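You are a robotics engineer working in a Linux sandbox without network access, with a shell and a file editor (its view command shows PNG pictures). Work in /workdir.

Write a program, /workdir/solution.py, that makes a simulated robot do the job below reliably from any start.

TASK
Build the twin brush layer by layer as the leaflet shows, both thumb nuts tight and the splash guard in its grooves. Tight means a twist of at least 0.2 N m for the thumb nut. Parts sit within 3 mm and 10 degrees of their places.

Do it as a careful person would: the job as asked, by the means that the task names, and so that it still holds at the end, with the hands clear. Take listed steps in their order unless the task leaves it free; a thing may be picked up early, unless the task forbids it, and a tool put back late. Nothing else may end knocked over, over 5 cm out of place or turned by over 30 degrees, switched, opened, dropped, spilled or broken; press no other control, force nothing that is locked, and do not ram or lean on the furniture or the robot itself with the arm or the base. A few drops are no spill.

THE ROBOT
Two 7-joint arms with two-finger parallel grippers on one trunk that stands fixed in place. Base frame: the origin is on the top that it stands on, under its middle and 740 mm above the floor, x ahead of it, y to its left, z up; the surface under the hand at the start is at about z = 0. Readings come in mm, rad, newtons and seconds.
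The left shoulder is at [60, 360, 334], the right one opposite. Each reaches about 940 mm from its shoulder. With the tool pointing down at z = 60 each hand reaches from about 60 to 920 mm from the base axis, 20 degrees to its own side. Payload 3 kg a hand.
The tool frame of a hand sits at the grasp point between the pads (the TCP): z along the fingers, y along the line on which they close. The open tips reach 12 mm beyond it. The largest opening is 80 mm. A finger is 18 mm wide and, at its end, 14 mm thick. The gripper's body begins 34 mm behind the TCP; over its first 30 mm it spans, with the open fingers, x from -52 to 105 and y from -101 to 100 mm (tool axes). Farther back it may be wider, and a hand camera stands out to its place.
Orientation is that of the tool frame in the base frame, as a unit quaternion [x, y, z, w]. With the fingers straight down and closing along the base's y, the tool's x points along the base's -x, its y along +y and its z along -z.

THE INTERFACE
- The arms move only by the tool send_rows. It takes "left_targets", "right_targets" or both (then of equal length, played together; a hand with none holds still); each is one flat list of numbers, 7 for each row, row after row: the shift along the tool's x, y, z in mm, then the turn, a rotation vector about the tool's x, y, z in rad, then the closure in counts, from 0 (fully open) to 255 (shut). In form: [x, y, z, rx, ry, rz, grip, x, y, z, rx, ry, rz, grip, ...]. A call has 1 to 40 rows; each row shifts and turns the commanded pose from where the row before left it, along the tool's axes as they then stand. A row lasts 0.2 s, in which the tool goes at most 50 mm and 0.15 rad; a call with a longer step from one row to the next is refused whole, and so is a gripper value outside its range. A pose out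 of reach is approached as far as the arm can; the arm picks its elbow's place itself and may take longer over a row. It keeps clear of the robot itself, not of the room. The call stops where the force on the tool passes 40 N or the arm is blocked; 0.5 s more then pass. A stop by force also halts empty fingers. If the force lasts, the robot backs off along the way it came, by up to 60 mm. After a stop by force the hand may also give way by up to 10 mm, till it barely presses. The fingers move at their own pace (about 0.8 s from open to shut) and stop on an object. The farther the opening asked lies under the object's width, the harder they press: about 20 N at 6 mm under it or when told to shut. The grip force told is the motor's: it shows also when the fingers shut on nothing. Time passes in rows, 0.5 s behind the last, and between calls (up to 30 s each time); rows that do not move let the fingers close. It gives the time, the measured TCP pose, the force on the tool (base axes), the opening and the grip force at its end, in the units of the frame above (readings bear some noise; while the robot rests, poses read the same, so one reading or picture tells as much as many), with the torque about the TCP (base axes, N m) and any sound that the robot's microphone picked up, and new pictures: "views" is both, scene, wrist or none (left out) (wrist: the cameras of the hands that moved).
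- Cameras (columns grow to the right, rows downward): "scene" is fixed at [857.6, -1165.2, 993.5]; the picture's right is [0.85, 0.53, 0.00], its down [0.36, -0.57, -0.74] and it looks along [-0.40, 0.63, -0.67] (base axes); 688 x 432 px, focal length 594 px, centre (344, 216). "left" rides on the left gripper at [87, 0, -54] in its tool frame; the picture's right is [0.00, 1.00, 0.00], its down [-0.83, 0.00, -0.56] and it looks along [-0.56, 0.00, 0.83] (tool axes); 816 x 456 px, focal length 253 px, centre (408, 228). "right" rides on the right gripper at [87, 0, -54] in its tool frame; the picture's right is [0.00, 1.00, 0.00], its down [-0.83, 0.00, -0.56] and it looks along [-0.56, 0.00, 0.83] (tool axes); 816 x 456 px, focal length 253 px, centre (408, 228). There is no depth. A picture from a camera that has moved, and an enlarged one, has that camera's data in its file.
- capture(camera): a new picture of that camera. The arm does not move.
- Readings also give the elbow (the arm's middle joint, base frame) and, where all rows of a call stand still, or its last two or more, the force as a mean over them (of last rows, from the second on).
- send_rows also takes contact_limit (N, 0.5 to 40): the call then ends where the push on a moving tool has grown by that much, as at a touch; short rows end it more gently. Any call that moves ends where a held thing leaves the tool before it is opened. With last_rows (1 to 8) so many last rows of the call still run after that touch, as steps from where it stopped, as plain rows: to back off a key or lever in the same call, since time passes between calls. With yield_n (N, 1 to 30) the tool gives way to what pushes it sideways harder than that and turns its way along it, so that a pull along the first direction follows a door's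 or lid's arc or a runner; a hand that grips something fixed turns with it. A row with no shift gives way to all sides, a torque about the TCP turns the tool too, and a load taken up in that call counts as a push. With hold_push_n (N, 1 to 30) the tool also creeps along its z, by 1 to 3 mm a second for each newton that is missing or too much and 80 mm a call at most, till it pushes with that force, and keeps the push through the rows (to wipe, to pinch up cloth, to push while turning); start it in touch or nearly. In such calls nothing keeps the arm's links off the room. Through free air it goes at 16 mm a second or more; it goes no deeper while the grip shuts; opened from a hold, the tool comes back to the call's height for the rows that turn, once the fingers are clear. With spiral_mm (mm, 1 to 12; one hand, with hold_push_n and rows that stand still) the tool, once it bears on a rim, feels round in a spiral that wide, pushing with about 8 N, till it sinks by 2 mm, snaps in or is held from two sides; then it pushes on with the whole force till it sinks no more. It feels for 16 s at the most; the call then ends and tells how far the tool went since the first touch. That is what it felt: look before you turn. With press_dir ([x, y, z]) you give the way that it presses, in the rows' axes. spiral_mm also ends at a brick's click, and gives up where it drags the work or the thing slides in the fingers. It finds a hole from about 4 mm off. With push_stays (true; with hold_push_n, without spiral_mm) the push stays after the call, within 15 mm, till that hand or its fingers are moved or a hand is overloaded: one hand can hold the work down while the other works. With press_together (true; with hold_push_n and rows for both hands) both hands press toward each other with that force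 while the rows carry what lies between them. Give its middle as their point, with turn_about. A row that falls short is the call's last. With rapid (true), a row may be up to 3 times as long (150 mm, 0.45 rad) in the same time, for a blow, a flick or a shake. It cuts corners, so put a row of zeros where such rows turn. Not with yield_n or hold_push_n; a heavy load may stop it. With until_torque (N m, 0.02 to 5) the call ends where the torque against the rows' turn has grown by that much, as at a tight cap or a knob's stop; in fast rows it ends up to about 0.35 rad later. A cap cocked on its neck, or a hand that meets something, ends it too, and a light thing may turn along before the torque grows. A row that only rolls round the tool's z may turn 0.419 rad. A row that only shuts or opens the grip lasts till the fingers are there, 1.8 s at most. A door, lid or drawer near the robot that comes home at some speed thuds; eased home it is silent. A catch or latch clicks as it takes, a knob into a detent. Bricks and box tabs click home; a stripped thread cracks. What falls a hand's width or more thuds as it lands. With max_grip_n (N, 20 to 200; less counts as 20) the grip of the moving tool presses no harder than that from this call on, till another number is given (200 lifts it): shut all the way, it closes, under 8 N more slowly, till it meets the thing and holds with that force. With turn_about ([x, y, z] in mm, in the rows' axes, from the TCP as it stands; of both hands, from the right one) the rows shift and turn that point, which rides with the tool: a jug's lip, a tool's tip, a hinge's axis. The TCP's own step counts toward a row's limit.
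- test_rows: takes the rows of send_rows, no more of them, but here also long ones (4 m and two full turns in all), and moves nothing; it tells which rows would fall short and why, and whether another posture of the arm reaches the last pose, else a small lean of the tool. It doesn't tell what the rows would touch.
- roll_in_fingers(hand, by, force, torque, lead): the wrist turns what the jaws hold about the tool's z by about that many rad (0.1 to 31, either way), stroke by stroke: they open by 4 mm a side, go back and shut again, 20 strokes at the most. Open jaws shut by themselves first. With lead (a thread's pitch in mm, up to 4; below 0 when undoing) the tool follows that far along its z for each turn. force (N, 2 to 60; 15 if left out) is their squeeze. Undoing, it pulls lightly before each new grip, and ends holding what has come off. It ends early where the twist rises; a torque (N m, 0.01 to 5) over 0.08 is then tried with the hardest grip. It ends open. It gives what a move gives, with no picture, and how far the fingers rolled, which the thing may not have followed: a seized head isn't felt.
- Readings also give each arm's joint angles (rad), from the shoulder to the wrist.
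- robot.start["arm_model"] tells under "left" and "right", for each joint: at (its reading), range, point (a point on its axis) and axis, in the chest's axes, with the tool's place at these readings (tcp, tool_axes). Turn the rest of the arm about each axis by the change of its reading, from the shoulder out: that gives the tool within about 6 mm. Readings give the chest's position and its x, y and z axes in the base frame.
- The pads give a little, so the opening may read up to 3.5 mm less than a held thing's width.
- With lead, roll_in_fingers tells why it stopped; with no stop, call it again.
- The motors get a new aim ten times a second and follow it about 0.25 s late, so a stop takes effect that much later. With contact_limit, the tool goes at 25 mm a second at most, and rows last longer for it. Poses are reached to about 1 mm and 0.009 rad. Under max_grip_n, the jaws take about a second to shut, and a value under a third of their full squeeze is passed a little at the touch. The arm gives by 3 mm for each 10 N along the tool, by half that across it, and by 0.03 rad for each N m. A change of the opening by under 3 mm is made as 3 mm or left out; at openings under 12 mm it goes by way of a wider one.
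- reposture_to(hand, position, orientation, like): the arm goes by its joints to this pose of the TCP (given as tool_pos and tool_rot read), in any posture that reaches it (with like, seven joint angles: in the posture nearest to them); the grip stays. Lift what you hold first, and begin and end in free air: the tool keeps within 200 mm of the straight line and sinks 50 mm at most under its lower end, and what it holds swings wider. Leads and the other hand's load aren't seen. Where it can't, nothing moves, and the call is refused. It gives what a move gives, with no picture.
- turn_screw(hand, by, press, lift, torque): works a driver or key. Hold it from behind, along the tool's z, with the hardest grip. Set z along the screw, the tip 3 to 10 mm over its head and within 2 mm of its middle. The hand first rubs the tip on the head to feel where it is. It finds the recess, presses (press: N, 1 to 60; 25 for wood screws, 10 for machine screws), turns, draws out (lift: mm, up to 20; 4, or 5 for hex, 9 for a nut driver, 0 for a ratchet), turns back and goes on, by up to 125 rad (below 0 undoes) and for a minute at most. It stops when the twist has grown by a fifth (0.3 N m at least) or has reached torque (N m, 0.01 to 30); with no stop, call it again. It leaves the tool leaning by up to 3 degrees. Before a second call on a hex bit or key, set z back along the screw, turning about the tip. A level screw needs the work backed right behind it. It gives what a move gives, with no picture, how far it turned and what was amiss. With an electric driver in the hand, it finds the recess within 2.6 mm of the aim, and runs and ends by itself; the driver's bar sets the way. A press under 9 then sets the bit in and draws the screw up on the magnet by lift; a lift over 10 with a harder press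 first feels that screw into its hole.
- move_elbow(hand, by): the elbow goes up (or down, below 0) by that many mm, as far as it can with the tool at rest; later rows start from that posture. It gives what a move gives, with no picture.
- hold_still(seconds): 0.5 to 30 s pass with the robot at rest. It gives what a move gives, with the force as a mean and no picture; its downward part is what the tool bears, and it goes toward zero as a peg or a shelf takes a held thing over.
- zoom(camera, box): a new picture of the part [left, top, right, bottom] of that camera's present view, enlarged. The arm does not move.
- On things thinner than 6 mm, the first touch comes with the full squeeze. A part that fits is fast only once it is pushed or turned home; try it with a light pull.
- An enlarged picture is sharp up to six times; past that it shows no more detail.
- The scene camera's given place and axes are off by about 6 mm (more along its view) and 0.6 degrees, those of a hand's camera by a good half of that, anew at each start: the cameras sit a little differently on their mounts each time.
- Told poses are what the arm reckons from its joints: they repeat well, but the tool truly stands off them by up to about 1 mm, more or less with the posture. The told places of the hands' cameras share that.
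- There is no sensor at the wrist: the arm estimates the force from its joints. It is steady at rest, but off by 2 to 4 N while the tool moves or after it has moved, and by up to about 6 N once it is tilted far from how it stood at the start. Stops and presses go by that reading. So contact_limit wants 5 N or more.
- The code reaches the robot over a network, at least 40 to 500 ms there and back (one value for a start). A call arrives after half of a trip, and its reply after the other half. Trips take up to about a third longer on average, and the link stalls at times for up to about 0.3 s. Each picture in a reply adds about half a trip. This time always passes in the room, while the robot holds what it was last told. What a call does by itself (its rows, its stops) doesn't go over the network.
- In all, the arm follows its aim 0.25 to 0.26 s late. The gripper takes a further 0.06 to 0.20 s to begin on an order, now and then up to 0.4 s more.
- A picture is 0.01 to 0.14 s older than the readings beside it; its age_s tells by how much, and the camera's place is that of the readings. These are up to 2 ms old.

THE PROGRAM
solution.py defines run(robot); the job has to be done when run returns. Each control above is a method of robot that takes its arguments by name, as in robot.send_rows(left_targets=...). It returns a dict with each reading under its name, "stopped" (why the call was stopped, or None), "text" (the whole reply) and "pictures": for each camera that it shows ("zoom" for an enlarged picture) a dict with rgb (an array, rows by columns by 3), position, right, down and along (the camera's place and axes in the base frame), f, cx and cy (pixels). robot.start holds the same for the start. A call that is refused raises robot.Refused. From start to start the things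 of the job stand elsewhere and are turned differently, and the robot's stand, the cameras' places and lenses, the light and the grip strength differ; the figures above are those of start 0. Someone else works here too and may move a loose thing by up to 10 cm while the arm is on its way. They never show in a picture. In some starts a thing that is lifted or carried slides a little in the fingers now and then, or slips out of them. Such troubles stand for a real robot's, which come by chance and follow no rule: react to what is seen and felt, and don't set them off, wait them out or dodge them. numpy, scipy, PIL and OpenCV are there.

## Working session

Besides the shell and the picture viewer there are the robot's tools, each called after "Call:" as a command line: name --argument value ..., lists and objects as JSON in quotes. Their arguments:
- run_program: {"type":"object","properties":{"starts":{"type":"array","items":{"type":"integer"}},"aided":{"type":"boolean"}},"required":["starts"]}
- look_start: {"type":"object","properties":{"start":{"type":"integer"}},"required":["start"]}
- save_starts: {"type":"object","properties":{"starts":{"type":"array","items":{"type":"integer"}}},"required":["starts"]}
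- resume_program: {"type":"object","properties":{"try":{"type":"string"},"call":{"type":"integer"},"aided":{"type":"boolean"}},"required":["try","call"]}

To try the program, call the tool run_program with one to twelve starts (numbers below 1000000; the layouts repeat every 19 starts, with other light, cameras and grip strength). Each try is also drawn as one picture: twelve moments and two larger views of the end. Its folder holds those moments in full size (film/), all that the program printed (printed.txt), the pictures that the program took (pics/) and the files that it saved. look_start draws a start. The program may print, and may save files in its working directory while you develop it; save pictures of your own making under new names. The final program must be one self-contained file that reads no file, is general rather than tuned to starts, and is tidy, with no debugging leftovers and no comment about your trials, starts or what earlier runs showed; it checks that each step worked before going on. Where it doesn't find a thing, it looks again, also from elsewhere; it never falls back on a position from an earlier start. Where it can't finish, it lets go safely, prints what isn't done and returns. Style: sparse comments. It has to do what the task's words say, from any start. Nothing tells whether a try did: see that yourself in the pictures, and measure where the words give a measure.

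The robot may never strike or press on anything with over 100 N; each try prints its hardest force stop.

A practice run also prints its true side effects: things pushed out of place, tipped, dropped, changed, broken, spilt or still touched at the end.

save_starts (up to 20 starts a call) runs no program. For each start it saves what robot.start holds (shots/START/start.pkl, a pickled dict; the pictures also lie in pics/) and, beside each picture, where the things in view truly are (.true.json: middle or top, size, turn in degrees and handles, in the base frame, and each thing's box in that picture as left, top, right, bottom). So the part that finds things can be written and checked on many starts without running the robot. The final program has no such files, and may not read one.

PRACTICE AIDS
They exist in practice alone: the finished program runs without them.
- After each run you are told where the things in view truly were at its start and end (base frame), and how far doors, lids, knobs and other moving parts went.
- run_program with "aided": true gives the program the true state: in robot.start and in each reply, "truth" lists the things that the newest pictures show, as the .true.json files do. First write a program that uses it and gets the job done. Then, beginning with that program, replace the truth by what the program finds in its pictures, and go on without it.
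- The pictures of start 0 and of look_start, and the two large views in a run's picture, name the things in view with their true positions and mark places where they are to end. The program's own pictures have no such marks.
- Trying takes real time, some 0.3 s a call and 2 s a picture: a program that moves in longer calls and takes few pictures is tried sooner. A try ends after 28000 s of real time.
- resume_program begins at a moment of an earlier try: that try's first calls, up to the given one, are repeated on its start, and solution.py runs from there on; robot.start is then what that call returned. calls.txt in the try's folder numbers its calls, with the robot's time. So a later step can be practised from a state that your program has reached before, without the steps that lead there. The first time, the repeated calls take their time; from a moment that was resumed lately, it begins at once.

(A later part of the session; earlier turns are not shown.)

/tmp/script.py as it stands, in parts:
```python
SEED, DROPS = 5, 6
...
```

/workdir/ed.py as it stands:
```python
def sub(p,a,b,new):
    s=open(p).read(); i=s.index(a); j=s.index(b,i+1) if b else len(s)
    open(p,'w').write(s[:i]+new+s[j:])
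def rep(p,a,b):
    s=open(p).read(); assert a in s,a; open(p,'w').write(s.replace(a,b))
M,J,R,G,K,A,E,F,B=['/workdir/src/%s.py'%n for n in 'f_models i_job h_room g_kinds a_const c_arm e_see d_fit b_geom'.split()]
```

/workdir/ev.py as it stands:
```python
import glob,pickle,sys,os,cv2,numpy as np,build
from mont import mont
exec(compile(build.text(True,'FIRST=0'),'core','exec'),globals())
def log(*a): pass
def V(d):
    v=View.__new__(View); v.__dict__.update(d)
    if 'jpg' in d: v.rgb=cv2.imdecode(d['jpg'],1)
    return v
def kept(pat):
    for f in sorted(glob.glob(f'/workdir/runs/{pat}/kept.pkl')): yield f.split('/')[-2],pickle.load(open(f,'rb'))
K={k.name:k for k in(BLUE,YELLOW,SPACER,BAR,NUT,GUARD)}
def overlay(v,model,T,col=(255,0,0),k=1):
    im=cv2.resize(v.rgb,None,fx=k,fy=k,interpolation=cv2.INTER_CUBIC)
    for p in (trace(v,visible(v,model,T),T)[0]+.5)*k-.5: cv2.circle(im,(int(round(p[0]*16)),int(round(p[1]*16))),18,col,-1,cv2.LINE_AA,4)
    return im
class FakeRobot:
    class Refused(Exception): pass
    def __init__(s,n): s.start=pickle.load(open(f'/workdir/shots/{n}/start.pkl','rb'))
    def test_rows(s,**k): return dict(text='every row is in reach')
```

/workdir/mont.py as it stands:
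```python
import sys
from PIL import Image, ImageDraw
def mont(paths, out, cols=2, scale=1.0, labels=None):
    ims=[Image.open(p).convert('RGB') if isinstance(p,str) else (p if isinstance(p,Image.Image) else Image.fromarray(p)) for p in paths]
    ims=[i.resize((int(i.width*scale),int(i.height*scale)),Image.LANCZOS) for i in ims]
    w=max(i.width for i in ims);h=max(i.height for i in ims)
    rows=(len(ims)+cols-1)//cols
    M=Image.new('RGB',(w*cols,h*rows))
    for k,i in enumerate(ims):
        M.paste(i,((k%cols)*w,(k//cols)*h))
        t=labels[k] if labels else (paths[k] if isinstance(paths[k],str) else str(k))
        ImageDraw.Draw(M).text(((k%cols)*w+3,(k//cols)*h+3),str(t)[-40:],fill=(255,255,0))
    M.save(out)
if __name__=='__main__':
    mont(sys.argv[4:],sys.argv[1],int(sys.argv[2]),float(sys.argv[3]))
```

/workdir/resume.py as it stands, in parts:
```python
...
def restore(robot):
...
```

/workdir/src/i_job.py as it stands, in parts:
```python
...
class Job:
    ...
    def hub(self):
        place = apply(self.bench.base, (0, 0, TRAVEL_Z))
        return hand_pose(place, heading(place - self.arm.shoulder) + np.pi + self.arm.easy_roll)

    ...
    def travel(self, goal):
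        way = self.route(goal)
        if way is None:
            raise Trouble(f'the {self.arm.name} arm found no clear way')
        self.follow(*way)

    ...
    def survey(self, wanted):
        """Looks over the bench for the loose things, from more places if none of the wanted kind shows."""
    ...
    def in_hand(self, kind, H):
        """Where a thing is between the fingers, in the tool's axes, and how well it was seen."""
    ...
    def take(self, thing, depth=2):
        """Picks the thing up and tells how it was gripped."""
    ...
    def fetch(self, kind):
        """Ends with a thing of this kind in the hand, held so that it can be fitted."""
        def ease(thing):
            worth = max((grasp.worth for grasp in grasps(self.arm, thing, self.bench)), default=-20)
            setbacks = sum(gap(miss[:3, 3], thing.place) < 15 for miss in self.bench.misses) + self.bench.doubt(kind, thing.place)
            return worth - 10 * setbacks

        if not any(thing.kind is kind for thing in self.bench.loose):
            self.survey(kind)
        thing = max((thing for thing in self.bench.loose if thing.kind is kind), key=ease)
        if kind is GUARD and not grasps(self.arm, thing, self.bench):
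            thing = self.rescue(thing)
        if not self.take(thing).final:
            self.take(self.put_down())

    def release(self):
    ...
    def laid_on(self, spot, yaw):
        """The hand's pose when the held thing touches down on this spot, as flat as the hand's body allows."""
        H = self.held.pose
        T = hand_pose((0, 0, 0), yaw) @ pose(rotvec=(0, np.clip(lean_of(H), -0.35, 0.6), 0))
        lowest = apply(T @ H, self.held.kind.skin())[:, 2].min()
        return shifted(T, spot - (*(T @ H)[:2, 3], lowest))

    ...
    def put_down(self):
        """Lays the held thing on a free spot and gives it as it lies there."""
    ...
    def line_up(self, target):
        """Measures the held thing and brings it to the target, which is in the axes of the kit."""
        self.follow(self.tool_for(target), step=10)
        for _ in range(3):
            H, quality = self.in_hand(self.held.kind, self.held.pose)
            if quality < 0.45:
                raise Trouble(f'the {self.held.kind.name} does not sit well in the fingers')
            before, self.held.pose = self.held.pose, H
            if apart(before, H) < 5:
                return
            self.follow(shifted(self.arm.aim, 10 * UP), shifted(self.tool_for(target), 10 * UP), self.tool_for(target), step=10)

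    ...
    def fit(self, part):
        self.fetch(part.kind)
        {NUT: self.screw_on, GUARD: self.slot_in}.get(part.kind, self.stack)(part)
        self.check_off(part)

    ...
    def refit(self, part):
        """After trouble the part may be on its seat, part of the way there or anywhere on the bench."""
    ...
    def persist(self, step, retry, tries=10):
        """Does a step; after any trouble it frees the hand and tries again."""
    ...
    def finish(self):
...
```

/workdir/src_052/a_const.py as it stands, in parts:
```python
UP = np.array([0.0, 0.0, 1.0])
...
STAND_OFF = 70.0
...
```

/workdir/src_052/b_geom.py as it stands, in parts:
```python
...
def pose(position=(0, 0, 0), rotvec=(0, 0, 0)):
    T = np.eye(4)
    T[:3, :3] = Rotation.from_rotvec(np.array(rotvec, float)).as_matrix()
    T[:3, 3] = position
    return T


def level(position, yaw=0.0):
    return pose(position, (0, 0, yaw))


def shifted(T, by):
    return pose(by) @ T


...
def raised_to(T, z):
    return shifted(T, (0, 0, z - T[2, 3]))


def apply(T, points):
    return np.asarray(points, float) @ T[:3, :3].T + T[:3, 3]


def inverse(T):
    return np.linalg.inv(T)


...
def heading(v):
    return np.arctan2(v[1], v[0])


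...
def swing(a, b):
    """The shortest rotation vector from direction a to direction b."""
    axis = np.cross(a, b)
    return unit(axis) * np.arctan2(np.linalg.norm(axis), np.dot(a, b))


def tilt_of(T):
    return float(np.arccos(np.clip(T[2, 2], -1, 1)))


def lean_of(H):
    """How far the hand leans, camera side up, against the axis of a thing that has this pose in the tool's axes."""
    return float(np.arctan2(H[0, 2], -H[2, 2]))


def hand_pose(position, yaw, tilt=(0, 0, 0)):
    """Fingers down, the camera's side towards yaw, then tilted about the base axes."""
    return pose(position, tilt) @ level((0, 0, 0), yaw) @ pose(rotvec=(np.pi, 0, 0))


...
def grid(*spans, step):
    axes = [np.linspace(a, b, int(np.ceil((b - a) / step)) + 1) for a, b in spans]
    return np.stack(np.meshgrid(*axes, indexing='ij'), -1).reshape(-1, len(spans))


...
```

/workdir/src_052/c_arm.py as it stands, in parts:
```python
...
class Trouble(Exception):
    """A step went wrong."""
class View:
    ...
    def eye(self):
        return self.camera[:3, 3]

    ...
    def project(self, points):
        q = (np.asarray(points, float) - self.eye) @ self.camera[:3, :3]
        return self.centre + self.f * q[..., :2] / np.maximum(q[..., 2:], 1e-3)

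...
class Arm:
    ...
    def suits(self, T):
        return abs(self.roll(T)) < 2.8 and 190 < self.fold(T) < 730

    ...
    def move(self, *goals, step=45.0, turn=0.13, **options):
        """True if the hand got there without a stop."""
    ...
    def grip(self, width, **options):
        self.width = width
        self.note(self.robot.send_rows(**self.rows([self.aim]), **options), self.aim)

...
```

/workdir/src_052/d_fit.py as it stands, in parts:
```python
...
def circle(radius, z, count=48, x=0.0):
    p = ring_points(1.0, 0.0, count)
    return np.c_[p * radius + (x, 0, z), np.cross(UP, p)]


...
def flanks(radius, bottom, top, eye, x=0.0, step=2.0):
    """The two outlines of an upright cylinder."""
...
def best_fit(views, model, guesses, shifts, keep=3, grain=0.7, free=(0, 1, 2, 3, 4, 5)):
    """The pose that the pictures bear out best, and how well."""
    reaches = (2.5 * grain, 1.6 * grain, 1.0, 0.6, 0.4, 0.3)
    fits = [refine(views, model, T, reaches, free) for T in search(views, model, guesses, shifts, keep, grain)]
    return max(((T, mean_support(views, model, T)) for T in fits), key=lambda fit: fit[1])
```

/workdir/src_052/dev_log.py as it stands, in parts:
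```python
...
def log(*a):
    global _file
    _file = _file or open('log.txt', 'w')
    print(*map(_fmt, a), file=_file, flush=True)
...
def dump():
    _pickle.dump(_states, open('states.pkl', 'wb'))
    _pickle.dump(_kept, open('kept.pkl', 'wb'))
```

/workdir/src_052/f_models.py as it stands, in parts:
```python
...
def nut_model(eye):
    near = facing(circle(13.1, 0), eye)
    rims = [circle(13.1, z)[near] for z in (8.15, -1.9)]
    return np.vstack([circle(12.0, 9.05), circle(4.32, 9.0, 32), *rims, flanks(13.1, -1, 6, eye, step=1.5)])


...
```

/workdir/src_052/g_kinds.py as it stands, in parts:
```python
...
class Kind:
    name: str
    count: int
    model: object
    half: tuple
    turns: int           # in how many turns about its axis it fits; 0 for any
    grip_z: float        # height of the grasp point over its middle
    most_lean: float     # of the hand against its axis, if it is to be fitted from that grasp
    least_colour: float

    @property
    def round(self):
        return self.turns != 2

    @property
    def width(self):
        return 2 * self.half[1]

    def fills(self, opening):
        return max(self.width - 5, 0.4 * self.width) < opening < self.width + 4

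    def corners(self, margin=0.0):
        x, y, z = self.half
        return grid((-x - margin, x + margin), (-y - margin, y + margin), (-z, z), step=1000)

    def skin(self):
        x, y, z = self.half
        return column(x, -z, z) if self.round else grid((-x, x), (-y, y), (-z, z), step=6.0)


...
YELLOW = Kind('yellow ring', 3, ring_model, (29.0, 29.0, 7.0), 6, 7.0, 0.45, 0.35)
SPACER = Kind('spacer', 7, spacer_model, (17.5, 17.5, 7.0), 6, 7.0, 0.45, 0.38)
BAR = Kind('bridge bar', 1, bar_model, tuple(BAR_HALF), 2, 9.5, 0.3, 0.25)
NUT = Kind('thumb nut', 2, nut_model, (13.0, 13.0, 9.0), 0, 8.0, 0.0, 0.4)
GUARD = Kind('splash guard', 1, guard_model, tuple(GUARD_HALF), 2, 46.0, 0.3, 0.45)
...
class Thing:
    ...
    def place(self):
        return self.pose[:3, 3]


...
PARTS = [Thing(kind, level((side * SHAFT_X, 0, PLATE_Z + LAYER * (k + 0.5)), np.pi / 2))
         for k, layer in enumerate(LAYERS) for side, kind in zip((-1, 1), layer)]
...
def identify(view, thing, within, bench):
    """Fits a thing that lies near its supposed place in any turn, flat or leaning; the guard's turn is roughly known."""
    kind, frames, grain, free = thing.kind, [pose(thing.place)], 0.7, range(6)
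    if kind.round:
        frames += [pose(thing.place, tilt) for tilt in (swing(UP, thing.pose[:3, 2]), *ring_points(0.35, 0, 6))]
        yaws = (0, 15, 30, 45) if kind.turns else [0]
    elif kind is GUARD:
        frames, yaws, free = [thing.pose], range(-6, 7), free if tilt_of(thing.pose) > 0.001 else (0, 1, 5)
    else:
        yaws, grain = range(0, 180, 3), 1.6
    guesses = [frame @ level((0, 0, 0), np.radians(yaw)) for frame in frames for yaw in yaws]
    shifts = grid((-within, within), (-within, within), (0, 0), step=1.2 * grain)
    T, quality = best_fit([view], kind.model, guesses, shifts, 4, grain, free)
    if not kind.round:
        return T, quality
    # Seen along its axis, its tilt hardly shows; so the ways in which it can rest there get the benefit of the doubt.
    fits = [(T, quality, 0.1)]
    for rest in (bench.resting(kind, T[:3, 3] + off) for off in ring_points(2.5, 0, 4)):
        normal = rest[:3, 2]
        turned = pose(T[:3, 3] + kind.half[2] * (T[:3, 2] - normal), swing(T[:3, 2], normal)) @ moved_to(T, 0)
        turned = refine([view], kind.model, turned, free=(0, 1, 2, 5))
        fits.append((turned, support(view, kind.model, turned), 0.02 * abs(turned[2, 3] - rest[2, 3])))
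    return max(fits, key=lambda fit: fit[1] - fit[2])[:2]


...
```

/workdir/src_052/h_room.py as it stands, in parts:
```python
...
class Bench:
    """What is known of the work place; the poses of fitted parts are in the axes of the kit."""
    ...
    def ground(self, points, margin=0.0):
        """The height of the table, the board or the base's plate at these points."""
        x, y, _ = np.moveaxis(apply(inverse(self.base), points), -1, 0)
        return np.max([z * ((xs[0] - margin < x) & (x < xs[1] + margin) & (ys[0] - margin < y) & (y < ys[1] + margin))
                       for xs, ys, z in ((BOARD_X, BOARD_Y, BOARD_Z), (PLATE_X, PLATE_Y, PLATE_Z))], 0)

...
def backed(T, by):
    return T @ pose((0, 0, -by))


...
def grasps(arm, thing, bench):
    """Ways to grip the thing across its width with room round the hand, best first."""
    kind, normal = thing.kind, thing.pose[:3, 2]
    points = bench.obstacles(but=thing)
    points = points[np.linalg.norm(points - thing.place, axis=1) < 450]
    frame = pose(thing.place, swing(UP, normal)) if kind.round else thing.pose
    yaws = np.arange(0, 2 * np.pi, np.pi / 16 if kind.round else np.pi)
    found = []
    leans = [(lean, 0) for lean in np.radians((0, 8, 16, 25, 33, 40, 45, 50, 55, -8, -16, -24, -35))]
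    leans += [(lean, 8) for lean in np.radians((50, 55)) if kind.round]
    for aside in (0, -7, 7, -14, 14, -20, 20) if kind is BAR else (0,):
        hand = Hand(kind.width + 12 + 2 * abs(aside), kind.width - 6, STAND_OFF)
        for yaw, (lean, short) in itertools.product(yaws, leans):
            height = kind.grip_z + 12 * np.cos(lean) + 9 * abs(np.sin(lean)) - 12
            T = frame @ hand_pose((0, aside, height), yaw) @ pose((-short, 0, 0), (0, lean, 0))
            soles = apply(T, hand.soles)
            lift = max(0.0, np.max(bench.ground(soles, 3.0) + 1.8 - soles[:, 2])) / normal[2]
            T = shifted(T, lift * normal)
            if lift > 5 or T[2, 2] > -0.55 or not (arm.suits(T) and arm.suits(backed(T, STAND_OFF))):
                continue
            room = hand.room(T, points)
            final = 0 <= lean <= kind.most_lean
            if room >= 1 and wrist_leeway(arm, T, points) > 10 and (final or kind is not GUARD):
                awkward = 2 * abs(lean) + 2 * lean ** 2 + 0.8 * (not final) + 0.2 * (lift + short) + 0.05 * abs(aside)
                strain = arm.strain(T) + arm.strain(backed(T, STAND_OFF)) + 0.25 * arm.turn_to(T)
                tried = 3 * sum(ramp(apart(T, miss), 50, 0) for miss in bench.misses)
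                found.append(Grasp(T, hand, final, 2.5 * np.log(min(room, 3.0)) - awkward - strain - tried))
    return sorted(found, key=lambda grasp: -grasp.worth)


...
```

```bash
cd /workdir; cat > s.py <<'E'
from ev import *
ims=[]
def hubm(eye,r=8.5,h=4.4,zr=-1.9,R=13.0):
    return np.vstack([circle(r,-9),circle(h,-9,32)])
for pat,i0 in (('052_start54',1),('050_start5',3)):
  for name,ks in kept(pat):
    ex=[k for k in ks if k['tag']=='examine' and k['kind']=='thumb nut']
    k=ex[i0]; v=V(k['views'][0]); z=9 if i0==1 else 18
    G=pose((*k['T'][:2,3],z),(np.pi,0,0))
    for r in (8,8.5,9):
      for h in (4.3,4.8):
        m=partial(hubm,r=r,h=h)
        T,q=best_fit([v],m,[G],grid((-8,8),(-8,8),(0,0),step=.7),1,free=(0,1))
        print(name,r,h,round(q,2),T[:3,3].round(1))
    m=lambda eye: np.vstack([hubm(eye),circle(8.5,-2),circle(13,-1.9),circle(13,8.15)])
    im=overlay(v,m,T,k=2); c=(v.project(T[:3,3])*2).astype(int)
    im2=cv2.resize(v.rgb,None,fx=2,fy=2,interpolation=cv2.INTER_CUBIC)
    s=np.s_[c[1]-220:c[1]+220,c[0]-220:c[0]+220]
    ims.append(np.hstack([im2[s],im[s]]))
cv2.imwrite('v/nut.png',np.vstack(ims)[...,::-1])
E
python3 s.py
```

```text
052_start54 8 4.3 0.14 [ 787.4 -542.8    9. ]
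052_start54 8 4.8 0.39 [ 786.8 -542.3    9. ]
052_start54 8.5 4.3 0.33 [ 786.2 -541.9    9. ]
052_start54 8.5 4.8 0.39 [ 786.8 -542.3    9. ]
052_start54 9 4.3 0.4 [ 786.7 -542.4    9. ]
052_start54 9 4.8 0.76 [ 786.8 -542.3    9. ]
050_start5 8 4.3 0.21 [ 484.1 -360.5   18. ]
050_start5 8 4.8 0.33 [ 484.3 -360.    18. ]
050_start5 8.5 4.3 0.36 [ 484.3 -360.6   18. ]
050_start5 8.5 4.8 0.34 [ 484.4 -359.9   18. ]
050_start5 9 4.3 0.54 [ 484.2 -360.1   18. ]
050_start5 9 4.8 0.81 [ 484.3 -360.1   18. ]
```

View /workdir/v/nut.png

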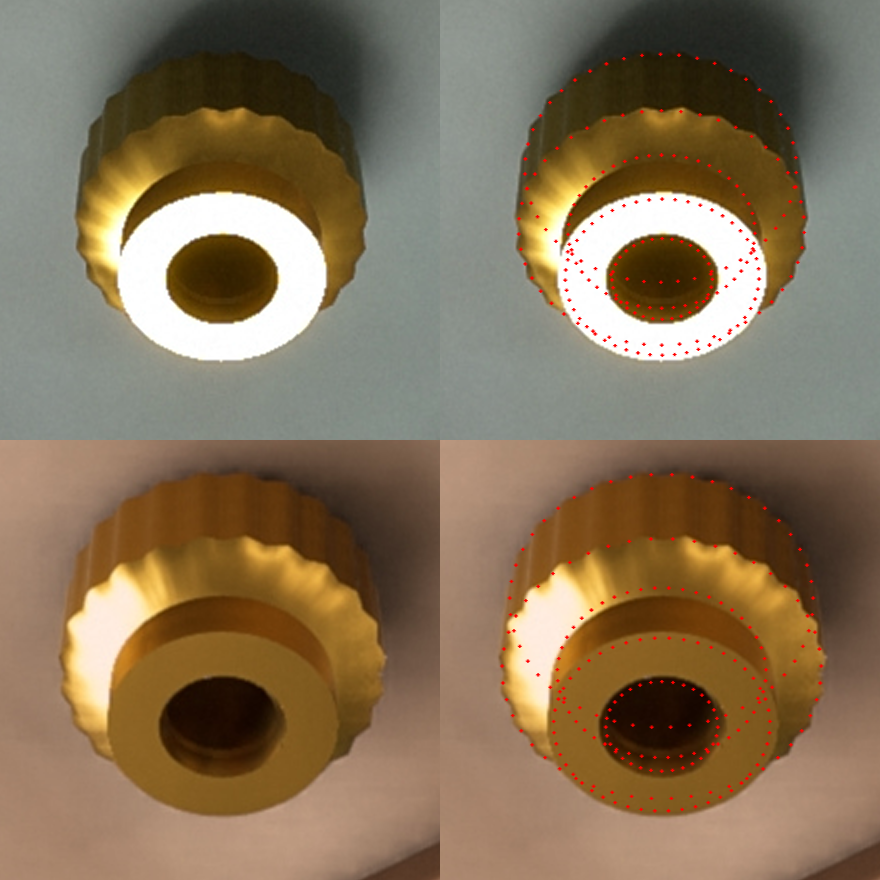

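```bash
cd /workdir; cat > s.py <<'E'
from ed import *
rep(M,'''    rims = [circle(13.1, z)[near] for z in (8.15, -1.9)]
    return np.vstack([circle(12.0, 9.05), circle(4.32, 9.0, 32), *rims, flanks(13.1, -1, 6, eye, step=1.5)])
''','''    face, waist, hub = circle(12.0, 9.05), circle(13.1, -1.9), circle(9.0, -9.0)
    if eye[2] > 25:
        ends = [face, circle(4.32, 9.0, 32), waist[near]]
    elif eye[2] < -25:
        ends = [hub, circle(4.8, -9.0, 32), waist]
    else:
        ends = [face[near], hub[near], waist[near], flanks(9.0, -9, -4, eye, step=1.0)]
    return np.vstack([*ends, circle(13.1, 8.15)[near], flanks(13.1, -1, 6, eye, step=1.5)])
''')
rep(G,'''    least_colour: float

''','''    least_colour: float
    tumbles: tuple = ()  # other ways in which it comes to rest after a fall: tilt and height of its middle

''')
rep(G,"6, 7.0, 0.45, 0.38)","6, 7.0, 0.45, 0.38, ((np.pi / 2, 17.5),))")
rep(G,"0, 8.0, 0.0, 0.4)","0, 8.0, 0.0, 0.4, ((1.05, 12.2), (np.pi / 2, 13.0), (np.pi, 9.0)))")
rep(G,'''    return max(fits, key=lambda fit: fit[1] - fit[2])[:2]
''','''    if max(fit[1] for fit in fits) < 0.62:
        for tilt, height in kind.tumbles:
            middle = (*thing.place[:2], bench.ground(thing.place) + height)
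            ways = [level(middle, way) @ pose(rotvec=(0, tilt, 0)) for way in np.radians(np.arange(0, 360, 15))]
            guesses = [way @ level((0, 0, 0), np.radians(yaw)) for way in ways for yaw in yaws]
            fits.append((*best_fit([view], kind.model, guesses, shifts, 3, grain, free), 0.05))
    return max(fits, key=lambda fit: fit[1] - fit[2])[:2]
''')
rep(R,"frame = pose(thing.place, swing(UP, normal)) if kind.round else thing.pose","frame = level(thing.place, heading(normal)) @ pose(rotvec=(0, tilt_of(thing.pose), 0)) if kind.round else thing.pose")
rep(R,'''    leans += [(lean, 8) for lean in np.radians((50, 55)) if kind.round]
''','''    leans += [(lean, 8) for lean in np.radians((50, 55)) if kind.round]
    leans += [(lean, 0) for lean in np.radians((65, 72, 80, -130, -135)) if tilt_of(thing.pose) > 0.8]
''')
rep(R,'''1.8 - soles[:, 2])) / normal[2]
            T = shifted(T, lift * normal)
            if lift > 5 or T[2, 2] > -0.55 or not (arm.suits(T) and arm.suits(backed(T, STAND_OFF))):
                continue
''','''1.8 - soles[:, 2]))
            if lift > 5 or T[2, 2] > -0.55 or not (arm.suits(T) and arm.suits(backed(T, STAND_OFF))):
                continue
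            T = backed(T, lift / -T[2, 2])
''')
rep(J,'''        if not self.take(thing).final:
            self.take(self.put_down())
''','''        for _ in range(3):
            if self.take(thing).final:
                return
            thing = self.put_down()
        self.take(thing)
''')
rep(J,'''        T = hand_pose((0, 0, 0), yaw) @ pose(rotvec=(0, np.clip(lean_of(H), -0.35, 0.6), 0))
''','''        lean = np.clip(lean_of(H), -0.45, 0.6 if lean_of(H) < 1 else 0.8)
        T = hand_pose((0, 0, 0), yaw) @ pose(rotvec=(0, lean, 0))
''')
E
python3 s.py; cat > s2.py <<'E'
from ev import *
import time
for pat in ('052_start54','050_start5'):
  for name,ks in kept(pat):
    S=pickle.load(open(f'runs/{name}/states.pkl','rb'))[-1]
    bench=Bench(S['base'],[],list(PARTS[:16]),[],[])
    for k in [k for k in ks if k['tag']=='examine' and k['kind']=='thumb nut'][:6]:
        t0=time.time(); v=V(k['views'][0]); th=Thing(NUT,k['guess'])
        T,q=identify(v,th,16,bench); th.pose=T
        arm=Arm(FakeRobot(0),'right',{'readings':FakeRobot(0).start})
        g=grasps(arm,th,bench)
        print(name,round(k['quality'],2),round(q,2),T[:3,3].round(1),np.degrees(tilt_of(T)).round(1),round(time.time()-t0,1),len(g),[(round(x.worth,1),np.degrees(lean_of(inverse(x.pose)@T)).round(),(inverse(x.pose)@T)[:3,3].round(1)) for x in g[:1]])
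E
python3 s2.py
```

```text
052_start54 0.68 0.68 [ 724.3 -540.7   19.4] 0.0 0.5 289 [(np.float64(2.7), np.float64(-0.0), array([0., 0., 8.]))]
052_start54 0.4 0.77 [ 786.4 -543.2   10.5] 179.2 1.5 0 []
052_start54 0.9 0.9 [191.4  69.5  18.5] 0.0 0.6 272 [(np.float64(2.7), np.float64(-0.0), array([0., 0., 8.]))]
052_start54 0.46 0.8 [ 786.6 -543.1   10.4] 179.1 1.4 0 []
052_start54 0.39 0.77 [ 786.5 -542.9   10.6] 179.1 1.6 0 []
052_start54 0.41 0.77 [ 786.3 -543.1   10.5] 179.2 1.7 0 []
050_start5 0.8 0.8 [ 750.2 -436.2   19.1] 0.0 0.6 260 [(np.float64(2.7), np.float64(0.0), array([0., 0., 8.]))]
050_start5 0.78 0.78 [240.1   3.7  18.5] 0.0 0.6 303 [(np.float64(2.7), np.float64(0.0), array([-0., -0.,  8.]))]
050_start5 0.74 0.74 [ 493.3 -502.8   18.8] 0.0 0.6 328 [(np.float64(2.7), np.float64(0.0), array([-0.,  0.,  8.]))]
050_start5 0.34 0.76 [ 484.3 -360.1   18.2] 179.5 1.7 10 [(np.float64(-15.1), np.float64(-135.0), array([-4.3,  0. ,  6.6]))]
050_start5 0.32 0.76 [ 484.1 -360.    17.9] 179.5 1.7 9 [(np.float64(-15.1), np.float64(-135.0), array([-4.3, -0. ,  7. ]))]
050_start5 0.33 0.75 [ 484.  -359.9   18. ] 179.4 1.4 8 [(np.float64(-15.1), np.float64(-135.0), array([-4.3, -0. ,  6.8]))]
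```

```bash
cd /workdir; cat > s.py <<'E'
from ed import *
rep(R,"(65, 72, 80, -130, -135))","(65, 72, 80, -130, -135, -145, -160, -175))")
rep(J,"default=-20)","default=-40)")
E
python3 s.py; python3 s2.py | cut -c1-170; git -C /workdir status 2>/dev/null | head -2; diff -r src src_052 | head -90
cat > x/flip.py <<'E'
def run(robot):
    J = restore(robot); robot = J.robot; arm = J.arm
    J.bench.loose = []
    try:
        J.persist(lambda: J.refit(PARTS[16]), lambda: J.refit(PARTS[16]), 5)
    finally:
        dump()
    J.finish()
E
python3 resume.py 052_start54 16 x/flip.py
```

```text
052_start54 0.68 0.68 [ 724.3 -540.7   19.4] 0.0 0.5 289 [(np.float64(2.7), np.float64(-0.0), array([0., 0., 8.]))]
052_start54 0.4 0.77 [ 786.4 -543.2   10.5] 179.2 1.5 63 [(np.float64(-16.3), np.float64(-145.0), array([-5. , -0. ,  7.1]))]
052_start54 0.9 0.9 [191.4  69.5  18.5] 0.0 0.6 272 [(np.float64(2.7), np.float64(-0.0), array([0., 0., 8.]))]
052_start54 0.46 0.8 [ 786.6 -543.1   10.4] 179.1 1.5 64 [(np.float64(-16.4), np.float64(-145.0), array([-5. , -0. ,  7.1]))]
052_start54 0.39 0.77 [ 786.5 -542.9   10.6] 179.1 1.3 63 [(np.float64(-16.4), np.float64(-145.0), array([-5. , -0. ,  7.1]))]
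052_start54 0.41 0.77 [ 786.3 -543.1   10.5] 179.2 1.5 64 [(np.float64(-16.4), np.float64(-145.0), array([-5. ,  0. ,  7.1]))]
050_start5 0.8 0.8 [ 750.2 -436.2   19.1] 0.0 0.4 260 [(np.float64(2.7), np.float64(0.0), array([0., 0., 8.]))]
050_start5 0.78 0.78 [240.1   3.7  18.5] 0.0 0.5 303 [(np.float64(2.7), np.float64(0.0), array([-0., -0.,  8.]))]
050_start5 0.74 0.74 [ 493.3 -502.8   18.8] 0.0 0.6 328 [(np.float64(2.7), np.float64(0.0), array([-0.,  0.,  8.]))]
050_start5 0.34 0.76 [ 484.3 -360.1   18.2] 179.5 1.7 29 [(np.float64(-15.1), np.float64(-135.0), array([-4.3,  0. ,  6.6]))]
050_start5 0.32 0.76 [ 484.1 -360.    17.9] 179.5 1.7 28 [(np.float64(-15.1), np.float64(-135.0), array([-4.3, -0. ,  7. ]))]
050_start5 0.33 0.75 [ 484.  -359.9   18. ] 179.4 1.8 28 [(np.float64(-15.1), np.float64(-135.0), array([-4.3, -0. ,  6.8]))]
diff -r src/f_models.py src_052/f_models.py
45,52c45,46
<     face, waist, hub = circle(12.0, 9.05), circle(13.1, -1.9), circle(9.0, -9.0)
<     if eye[2] > 25:
<         ends = [face, circle(4.32, 9.0, 32), waist[near]]
<     elif eye[2] < -25:
<         ends = [hub, circle(4.8, -9.0, 32), waist]
<     else:
<         ends = [face[near], hub[near], waist[near], flanks(9.0, -9, -4, eye, step=1.0)]
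<     return np.vstack([*ends, circle(13.1, 8.15)[near], flanks(13.1, -1, 6, eye, step=1.5)])
---
>     rims = [circle(13.1, z)[near] for z in (8.15, -1.9)]
>     return np.vstack([circle(12.0, 9.05), circle(4.32, 9.0, 32), *rims, flanks(13.1, -1, 6, eye, step=1.5)])
diff -r src/g_kinds.py src_052/g_kinds.py
13d12
<     tumbles: tuple = ()  # other ways in which it comes to rest after a fall: tilt and height of its middle
37c36
< SPACER = Kind('spacer', 7, spacer_model, (17.5, 17.5, 7.0), 6, 7.0, 0.45, 0.38, ((np.pi / 2, 17.5),))
---
> SPACER = Kind('spacer', 7, spacer_model, (17.5, 17.5, 7.0), 6, 7.0, 0.45, 0.38)
39c38
< NUT = Kind('thumb nut', 2, nut_model, (13.0, 13.0, 9.0), 0, 8.0, 0.0, 0.4, ((1.05, 12.2), (np.pi / 2, 13.0), (np.pi, 9.0)))
---
> NUT = Kind('thumb nut', 2, nut_model, (13.0, 13.0, 9.0), 0, 8.0, 0.0, 0.4)
85,90d83
<     if max(fit[1] for fit in fits) < 0.62:
<         for tilt, height in kind.tumbles:
<             middle = (*thing.place[:2], bench.ground(thing.place) + height)
<             ways = [level(middle, way) @ pose(rotvec=(0, tilt, 0)) for way in np.radians(np.arange(0, 360, 15))]
<             guesses = [way @ level((0, 0, 0), np.radians(yaw)) for way in ways for yaw in yaws]
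<             fits.append((*best_fit([view], kind.model, guesses, shifts, 3, grain, free), 0.05))
diff -r src/h_room.py src_052/h_room.py
190c190
<     frame = level(thing.place, heading(normal)) @ pose(rotvec=(0, tilt_of(thing.pose), 0)) if kind.round else thing.pose
---
>     frame = pose(thing.place, swing(UP, normal)) if kind.round else thing.pose
195d194
<     leans += [(lean, 0) for lean in np.radians((65, 72, 80, -130, -135, -145, -160, -175)) if tilt_of(thing.pose) > 0.8]
202c201,202
<             lift = max(0.0, np.max(bench.ground(soles, 3.0) + 1.8 - soles[:, 2]))
---
>             lift = max(0.0, np.max(bench.ground(soles, 3.0) + 1.8 - soles[:, 2])) / normal[2]
>             T = shifted(T, lift * normal)
205d204
<             T = backed(T, lift / -T[2, 2])
diff -r src/i_job.py src_052/i_job.py
295c295
<             worth = max((grasp.worth for grasp in grasps(self.arm, thing, self.bench)), default=-40)
---
>             worth = max((grasp.worth for grasp in grasps(self.arm, thing, self.bench)), default=-20)
304,308c304,305
<         for _ in range(3):
<             if self.take(thing).final:
<                 return
<             thing = self.put_down()
<         self.take(thing)
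---
>         if not self.take(thing).final:
>             self.take(self.put_down())
317,318c314
<         lean = np.clip(lean_of(H), -0.45, 0.6 if lean_of(H) < 1 else 0.8)
<         T = hand_pose((0, 0, 0), yaw) @ pose(rotvec=(0, lean, 0))
---
>         T = hand_pose((0, 0, 0), yaw) @ pose(rotvec=(0, np.clip(lean_of(H), -0.35, 0.6), 0))
resume at call 640 STEP thumb nut [ 26.   0. 141.]
```

Call:
resume_program --try "052_start54" --call 640

```text
start 54: the program ran to its end; ended at 973 s after 178 calls; force stops 0; side effects: none; picture: runs/053_start54/film.png
truly, at the start (base frame, mm): blue brush ring middle [216.0, -262.0, 14.0], turned -146.0 degrees; spacer middle [549.0, -174.0, 16.0], turned 59.0 degrees; yellow brush ring middle [412.0, -388.0, 16.0], turned 47.0 degrees; spacer middle [437.0, -62.0, 16.0], turned 107.0 degrees; blue brush ring middle [339.0, -134.0, 16.0], turned -23.0 degrees; spacer middle [648.0, -355.0, 16.0], turned 157.0 degrees; yellow brush ring middle [571.0, -314.0, 16.0], turned 177.0 degrees; spacer middle [310.0, 57.0, 16.0], turned -48.0 degrees; blue brush ring middle [104.0, -164.0, 11.0], turned -149.0 degrees; spacer middle [484.0, -119.0, 16.0], turned -179.0 degrees; yellow brush ring middle [440.0, -496.0, 12.0], turned 60.0 degrees; spacer middle [136.0, -27.0, 16.0], turned 60.0 degrees; blue brush ring middle [206.0, -62.0, 16.0], turned 91.0 degrees; spacer middle [623.0, -558.0, 16.0], turned -137.0 degrees; bridge bar middle [357.0, -322.0, 21.0], turned -45.0 degrees; splash guard middle [283.0, 35.0, 59.0], turned -45.0 degrees
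truly, at the end (base frame, mm): blue brush ring middle [409.0, -233.0, 116.0], turned -167.0 degrees; spacer middle [410.0, -233.0, 74.0], turned 71.0 degrees; yellow brush ring middle [446.0, -270.0, 74.0], turned 74.0 degrees; spacer middle [409.0, -233.0, 102.0], turned 73.0 degrees; blue brush ring middle [409.0, -233.0, 32.0], turned -46.0 degrees; spacer middle [409.0, -233.0, 46.0], turned -166.0 degrees; yellow brush ring middle [446.0, -270.0, 46.0], turned -167.0 degrees; spacer middle [446.0, -270.0, 116.0], turned -166.0 degrees; blue brush ring middle [410.0, -232.0, 88.0], turned 134.0 degrees; spacer middle [446.0, -270.0, 88.0], turned 134.0 degrees; yellow brush ring middle [445.0, -270.0, 102.0], turned 133.0 degrees; blue brush ring middle [409.0, -233.0, 60.0], turned 74.0 degrees; spacer middle [446.0, -270.0, 32.0], turned -105.0 degrees; bridge bar middle [428.0, -252.0, 127.0], turned -47.0 degrees; splash guard middle [283.0, 35.0, 59.0], turned -45.0 degrees; thumb nut middle [410.0, -233.0, 141.0], turned -84.0 degrees
Trouble: the thumb nut is no longer where it was seen.
Not fitted: splash guard.
```

```bash
cd /workdir; cut -c1-220 runs/053_start54/log.txt | grep -v -E "^   stage|regrip|stroke"
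```

```text
base 3 0.82 [0.1 0.1] -45.32
on base thumb nut 0.07 [1.4 -0.9 13.2]
guard fits [(284.0, 35.0, 59.0, 0.62), (283.0, 36.0, 60.0, 0.61), (283.0, 36.0, 58.0, 0.59)]
examine splash guard 0.84 [284.1 35.5 59.0] 0.00
survey [('thu', 786, -544, 9), ('spl', 284, 36, 59)]
examine thumb nut 0.73 [786.4 -542.7 9.7] 179.59
examine thumb nut 0.76 [786.9 -542.7 10.7] 179.77
grasp [786.9 -542.7 19.4] roll 111.90 tilt 35.23 rel -145.00 fold 596.27 room 3.47
gripped 25.20 [22.0]
in hand thumb nut 0.67 [-5.2 0.1 7.2] change [-0.0 0.1 -0.3] [0.1 -0.4 0.0]
put down [498.5 -501.9 9.0] [-0.1 -0.4 0.6] [0.8 -0.1 1.0]
examine thumb nut 0.26 [506.6 -518.8 17.1] 54.70
TROUBLE Trouble('the thumb nut is no longer where it was seen') 800.60
CALL 45 reposture_to {'hand': 'right', 'position': [427.93919015670076, -251.03000548260158, 400.0], 'like': [-0.414, -0.349, 0.002, 2.648, 0.0, 0.843, -0.7854000000000001], 'orientation': [-0.5111665666688534, 0.8594816
REPOSTURE [-0.0 -0.6 0.2 2.4 0.1 1.3 -0.9]
base 3 0.83 [0.1 -0.0] -45.24
on base thumb nut 0.07 [1.4 0.5 12.9]
survey [('thu', 509, -529, 18), ('spl', 284, 36, 59)]
examine thumb nut 0.81 [511.9 -527.6 19.2] 0.00
grasp [511.9 -527.6 27.2] roll 34.99 tilt 0.00 rel 0.00 fold 406.41 room 5.00
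gripped 25.40 [21.5]
in hand thumb nut 0.77 [1.1 -0.0 8.5] change [0.0 -0.0 0.8] [0.3 0.0 -0.0]
on base thumb nut 0.76 [-0.5 -0.2 6.8]
on base thumb nut 0.78 [-0.7 -0.2 6.0]
on base thumb nut 0.81 [-0.7 -0.2 4.9]
on base thumb nut 0.79 [-0.3 -0.2 4.3]
on base thumb nut 0.81 [-0.5 0.0 3.1]
on base thumb nut 0.79 [-0.2 -0.3 2.6]
on base thumb nut 0.78 [-0.3 -0.2 1.7]
on base thumb nut 0.82 [-0.3 -0.4 0.7]
on base thumb nut 0.75 [-0.3 -0.1 0.1]
on base thumb nut 0.80 [-0.2 -0.2 0.1]
on base thumb nut 0.76 [-0.1 -0.4 -0.1]
on base thumb nut 0.79 [0.1 -0.8 0.0]
tight [0.2 -0.1 -0.0 2.7 0.0 0.5 -1.9] stopped in row 4 (right hand): the torque grew by the amount asked; the commanded pose is now the measured one
on base thumb nut 0.80 [-0.0 -1.1 0.5]
base 3 0.78 [0.8 -0.2] -45.59
```

View /workdir/runs/053_start54/film.png

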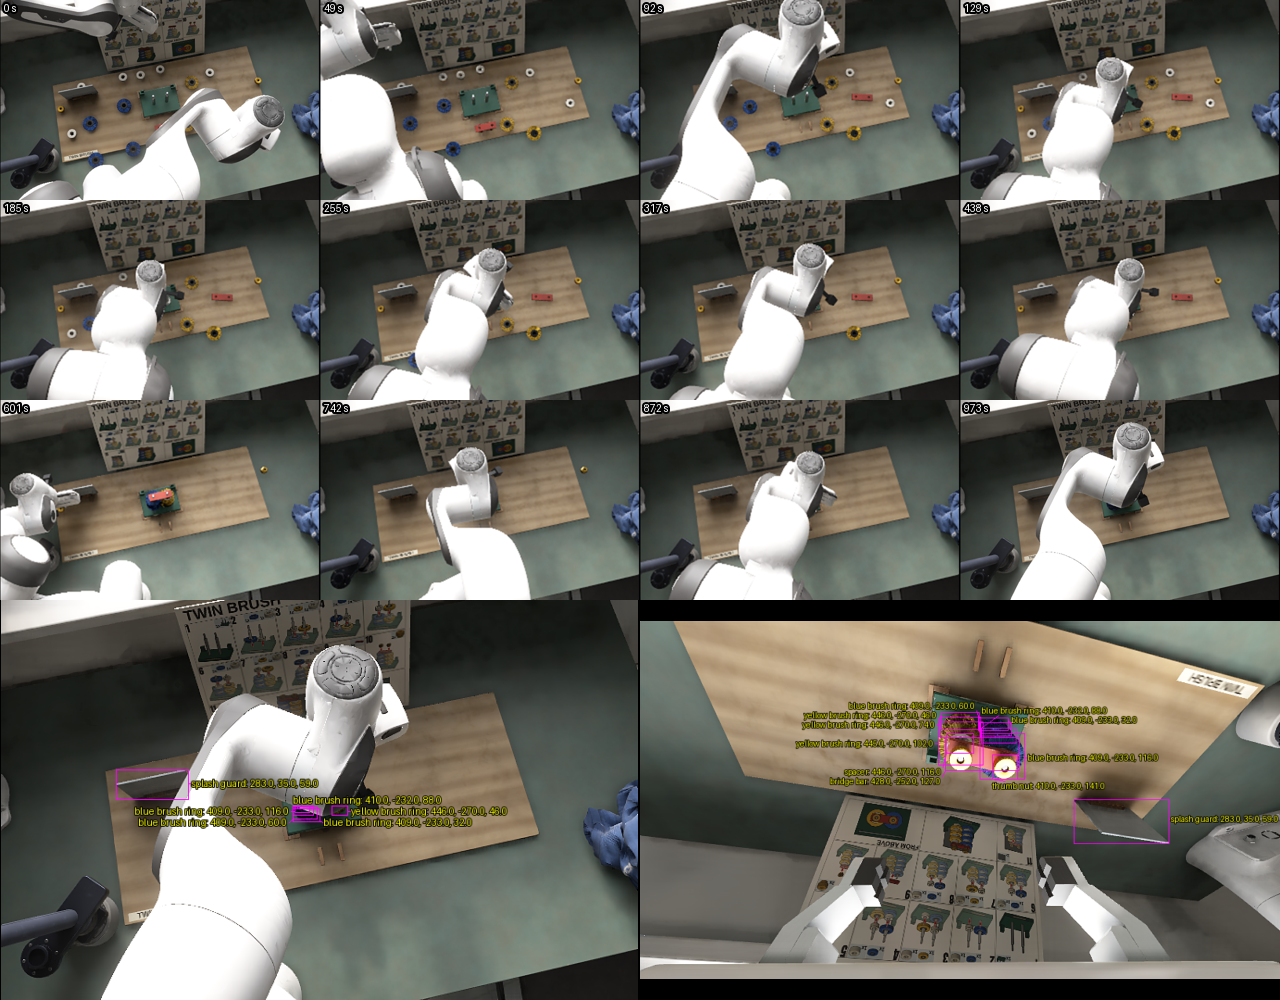

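```bash
cd /workdir; cat > x/flip2.py <<'E'
def run(robot):
    J = restore(robot); robot = J.robot; arm = J.arm
    rng = np.random.default_rng(SEED)
    kind = KIND
    def again():
        J.travel(J.hub); J.survey(kind); J.fetch(kind)
    def first(): raise Trouble('dropped')
    try:
        J.bench.loose = [t for t in J.bench.loose if t.kind is not kind or kind is SPACER]
        J.persist(lambda: J.fetch(kind), again)
        for n in range(DROPS):
            spot = apply(J.bench.base, (rng.uniform(200, 360), rng.uniform(-60, 90), 0))
            yaw = heading(spot - arm.shoulder) + rng.uniform(-0.7, 0.7)
            lean = rng.uniform(0.8, 1.45)
            T = hand_pose(spot + (50 + 45 * lean + rng.uniform(0, 15)) * UP, yaw) @ pose(rotvec=(0, lean, 0))
            J.travel(hand_pose(spot + 200 * UP, yaw + np.pi))
            arm.move(hand_pose(spot + 200 * UP, yaw + np.pi) @ pose(rotvec=(0, -lean, 0)), raised_to(hand_pose(spot, yaw + np.pi) @ pose(rotvec=(0, -lean, 0)), 30 + 75 * lean))
            J.held = None; arm.grip(kind.width + 20)
            log('DROP', n, np.degrees(lean), arm.pose[:3, 3], 'call', robot.calls)
            arm.move(raised_to(arm.aim, 220), hand_pose(spot + 220 * UP, yaw + np.pi))
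            J.persist(first, again, 6)
            log('HELD', J.in_hand(kind, J.held.pose)[1], np.degrees(lean_of(J.held.pose)))
    except Trouble as t:
        print('gave up', t)
    finally:
        dump()
    J.finish()
E
(echo "SEED, DROPS, KIND = 1, 14, NUT"; cat x/flip2.py) > x/t.py; python3 resume.py 052_start54 16 x/t.py
```

```text
resume at call 640 STEP thumb nut [ 26.   0. 141.]
```

Call:
resume_program --try "052_start54" --call 640

```text
start 54: the program ran to its end; ended at 2357 s after 1246 calls; force stops 0; side effects: tr nut1 was dropped, not set down; picture: runs/054_start54/film.png
truly, at the start (base frame, mm): blue brush ring middle [216.0, -262.0, 14.0], turned -146.0 degrees; spacer middle [549.0, -174.0, 16.0], turned 59.0 degrees; yellow brush ring middle [412.0, -388.0, 16.0], turned 47.0 degrees; spacer middle [437.0, -62.0, 16.0], turned 107.0 degrees; blue brush ring middle [339.0, -134.0, 16.0], turned -23.0 degrees; spacer middle [648.0, -355.0, 16.0], turned 157.0 degrees; yellow brush ring middle [571.0, -314.0, 16.0], turned 177.0 degrees; spacer middle [310.0, 57.0, 16.0], turned -48.0 degrees; blue brush ring middle [104.0, -164.0, 11.0], turned -149.0 degrees; spacer middle [484.0, -119.0, 16.0], turned -179.0 degrees; yellow brush ring middle [440.0, -496.0, 12.0], turned 60.0 degrees; spacer middle [136.0, -27.0, 16.0], turned 60.0 degrees; blue brush ring middle [206.0, -62.0, 16.0], turned 91.0 degrees; spacer middle [623.0, -558.0, 16.0], turned -137.0 degrees; bridge bar middle [357.0, -322.0, 21.0], turned -45.0 degrees; splash guard middle [283.0, 35.0, 59.0], turned -45.0 degrees
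truly, at the end (base frame, mm): blue brush ring middle [410.0, -233.0, 116.0], turned -164.0 degrees; spacer middle [410.0, -232.0, 74.0], turned 72.0 degrees; yellow brush ring middle [447.0, -269.0, 74.0], turned 75.0 degrees; spacer middle [410.0, -232.0, 102.0], turned 75.0 degrees; blue brush ring middle [410.0, -232.0, 32.0], turned -45.0 degrees; spacer middle [410.0, -232.0, 46.0], turned -165.0 degrees; yellow brush ring middle [447.0, -269.0, 46.0], turned -166.0 degrees; spacer middle [447.0, -269.0, 116.0], turned -164.0 degrees; blue brush ring middle [410.0, -232.0, 88.0], turned 135.0 degrees; spacer middle [447.0, -269.0, 88.0], turned 135.0 degrees; yellow brush ring middle [447.0, -269.0, 102.0], turned 135.0 degrees; spacer middle [447.0, -269.0, 60.0], turned 15.0 degrees; blue brush ring middle [410.0, -232.0, 60.0], turned 75.0 degrees; spacer middle [447.0, -269.0, 32.0], turned -104.0 degrees; bridge bar middle [429.0, -251.0, 127.0], turned -44.0 degrees; splash guard middle [283.0, 35.0, 59.0], turned -45.0 degrees
k or arm so far: 33 N / stops so far: 1
ANOMALY 94 the right forearm leant on something, up to 58 N / hardest press of base, trunk or arm so far: 44 N / stops so far: 2 / stopped in row 14 (right hand): the arm was blocked (forearm on something outside); the commanded pose is now the measured one
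ANOMALY 95 the right forearm leant on something, up to 13 N / heard: thud / hardest press of base, trunk or arm so far: 44 N / stops so far: 2
ANOMALY 96 the right forearm leant on something, up to 7 N / hardest press of base, trunk or arm so far: 44 N / stops so far: 2
Trouble: dropped.
Trouble: the thumb nut is no longer where it was seen.
Trouble: dropped.
Trouble: the thumb nut is no longer where it was seen.
Trouble: the thumb nut left the fingers.
Trouble: dropped.
Trouble: the thumb nut left the fingers.
Trouble: dropped.
ANOMALY 439 the right forearm leant on something, up to 44 N / hardest press of base, trunk or arm so far: 44 N / stops so far: 3 / stopped in row 6 (right hand): the arm was blocked (forearm on something outside); the commanded pose is now the measured one
Trouble: dropped.
Trouble: the thumb nut is no longer where it was seen.
Trouble: the thumb nut left the fingers.
ANOMALY 580 the right forearm leant on something, up to 82 N / hardest press of base, trunk or arm so far: 76 N / stops so far: 4 / stopped in row 3 (right hand): the arm was blocked (forearm on something outside); the commanded pose is now the measured one
Trouble: the right arm did not get where it was sent.
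ANOMALY 581 the right forearm leant on something, up to 14 N / hardest press of base, trunk or arm so far: 76 N / stops so far: 4
Trouble: dropped.
ANOMALY 676 the right forearm leant on something, up to 37 N / hardest press of base, trunk or arm so far: 76 N / stops so far: 5 / stopped in row 5 (right hand): the arm was blocked (forearm on something outside); the commanded pose is now the measured one
ANOMALY 677 the right forearm leant on something, up to 5 N / hardest press of base, trunk or arm so far: 76 N / stops so far: 5
Trouble: dropped.
Trouble: dropped.
Trouble: dropped.
Trouble: the thumb nut left the fingers.
Trouble: dropped.
Trouble: the thumb nut is no longer where it was seen.
Trouble: dropped.
ANOMALY 1041 the right forearm leant on something, up to 5 N / hardest press of base, trunk or arm so far: 76 N / stops so far: 5
Trouble: dropped.
Trouble: dropped.
Trouble: the thumb nut left the fingers.
Trouble: dropped.
Not fitted: thumb nut, splash guard.
```

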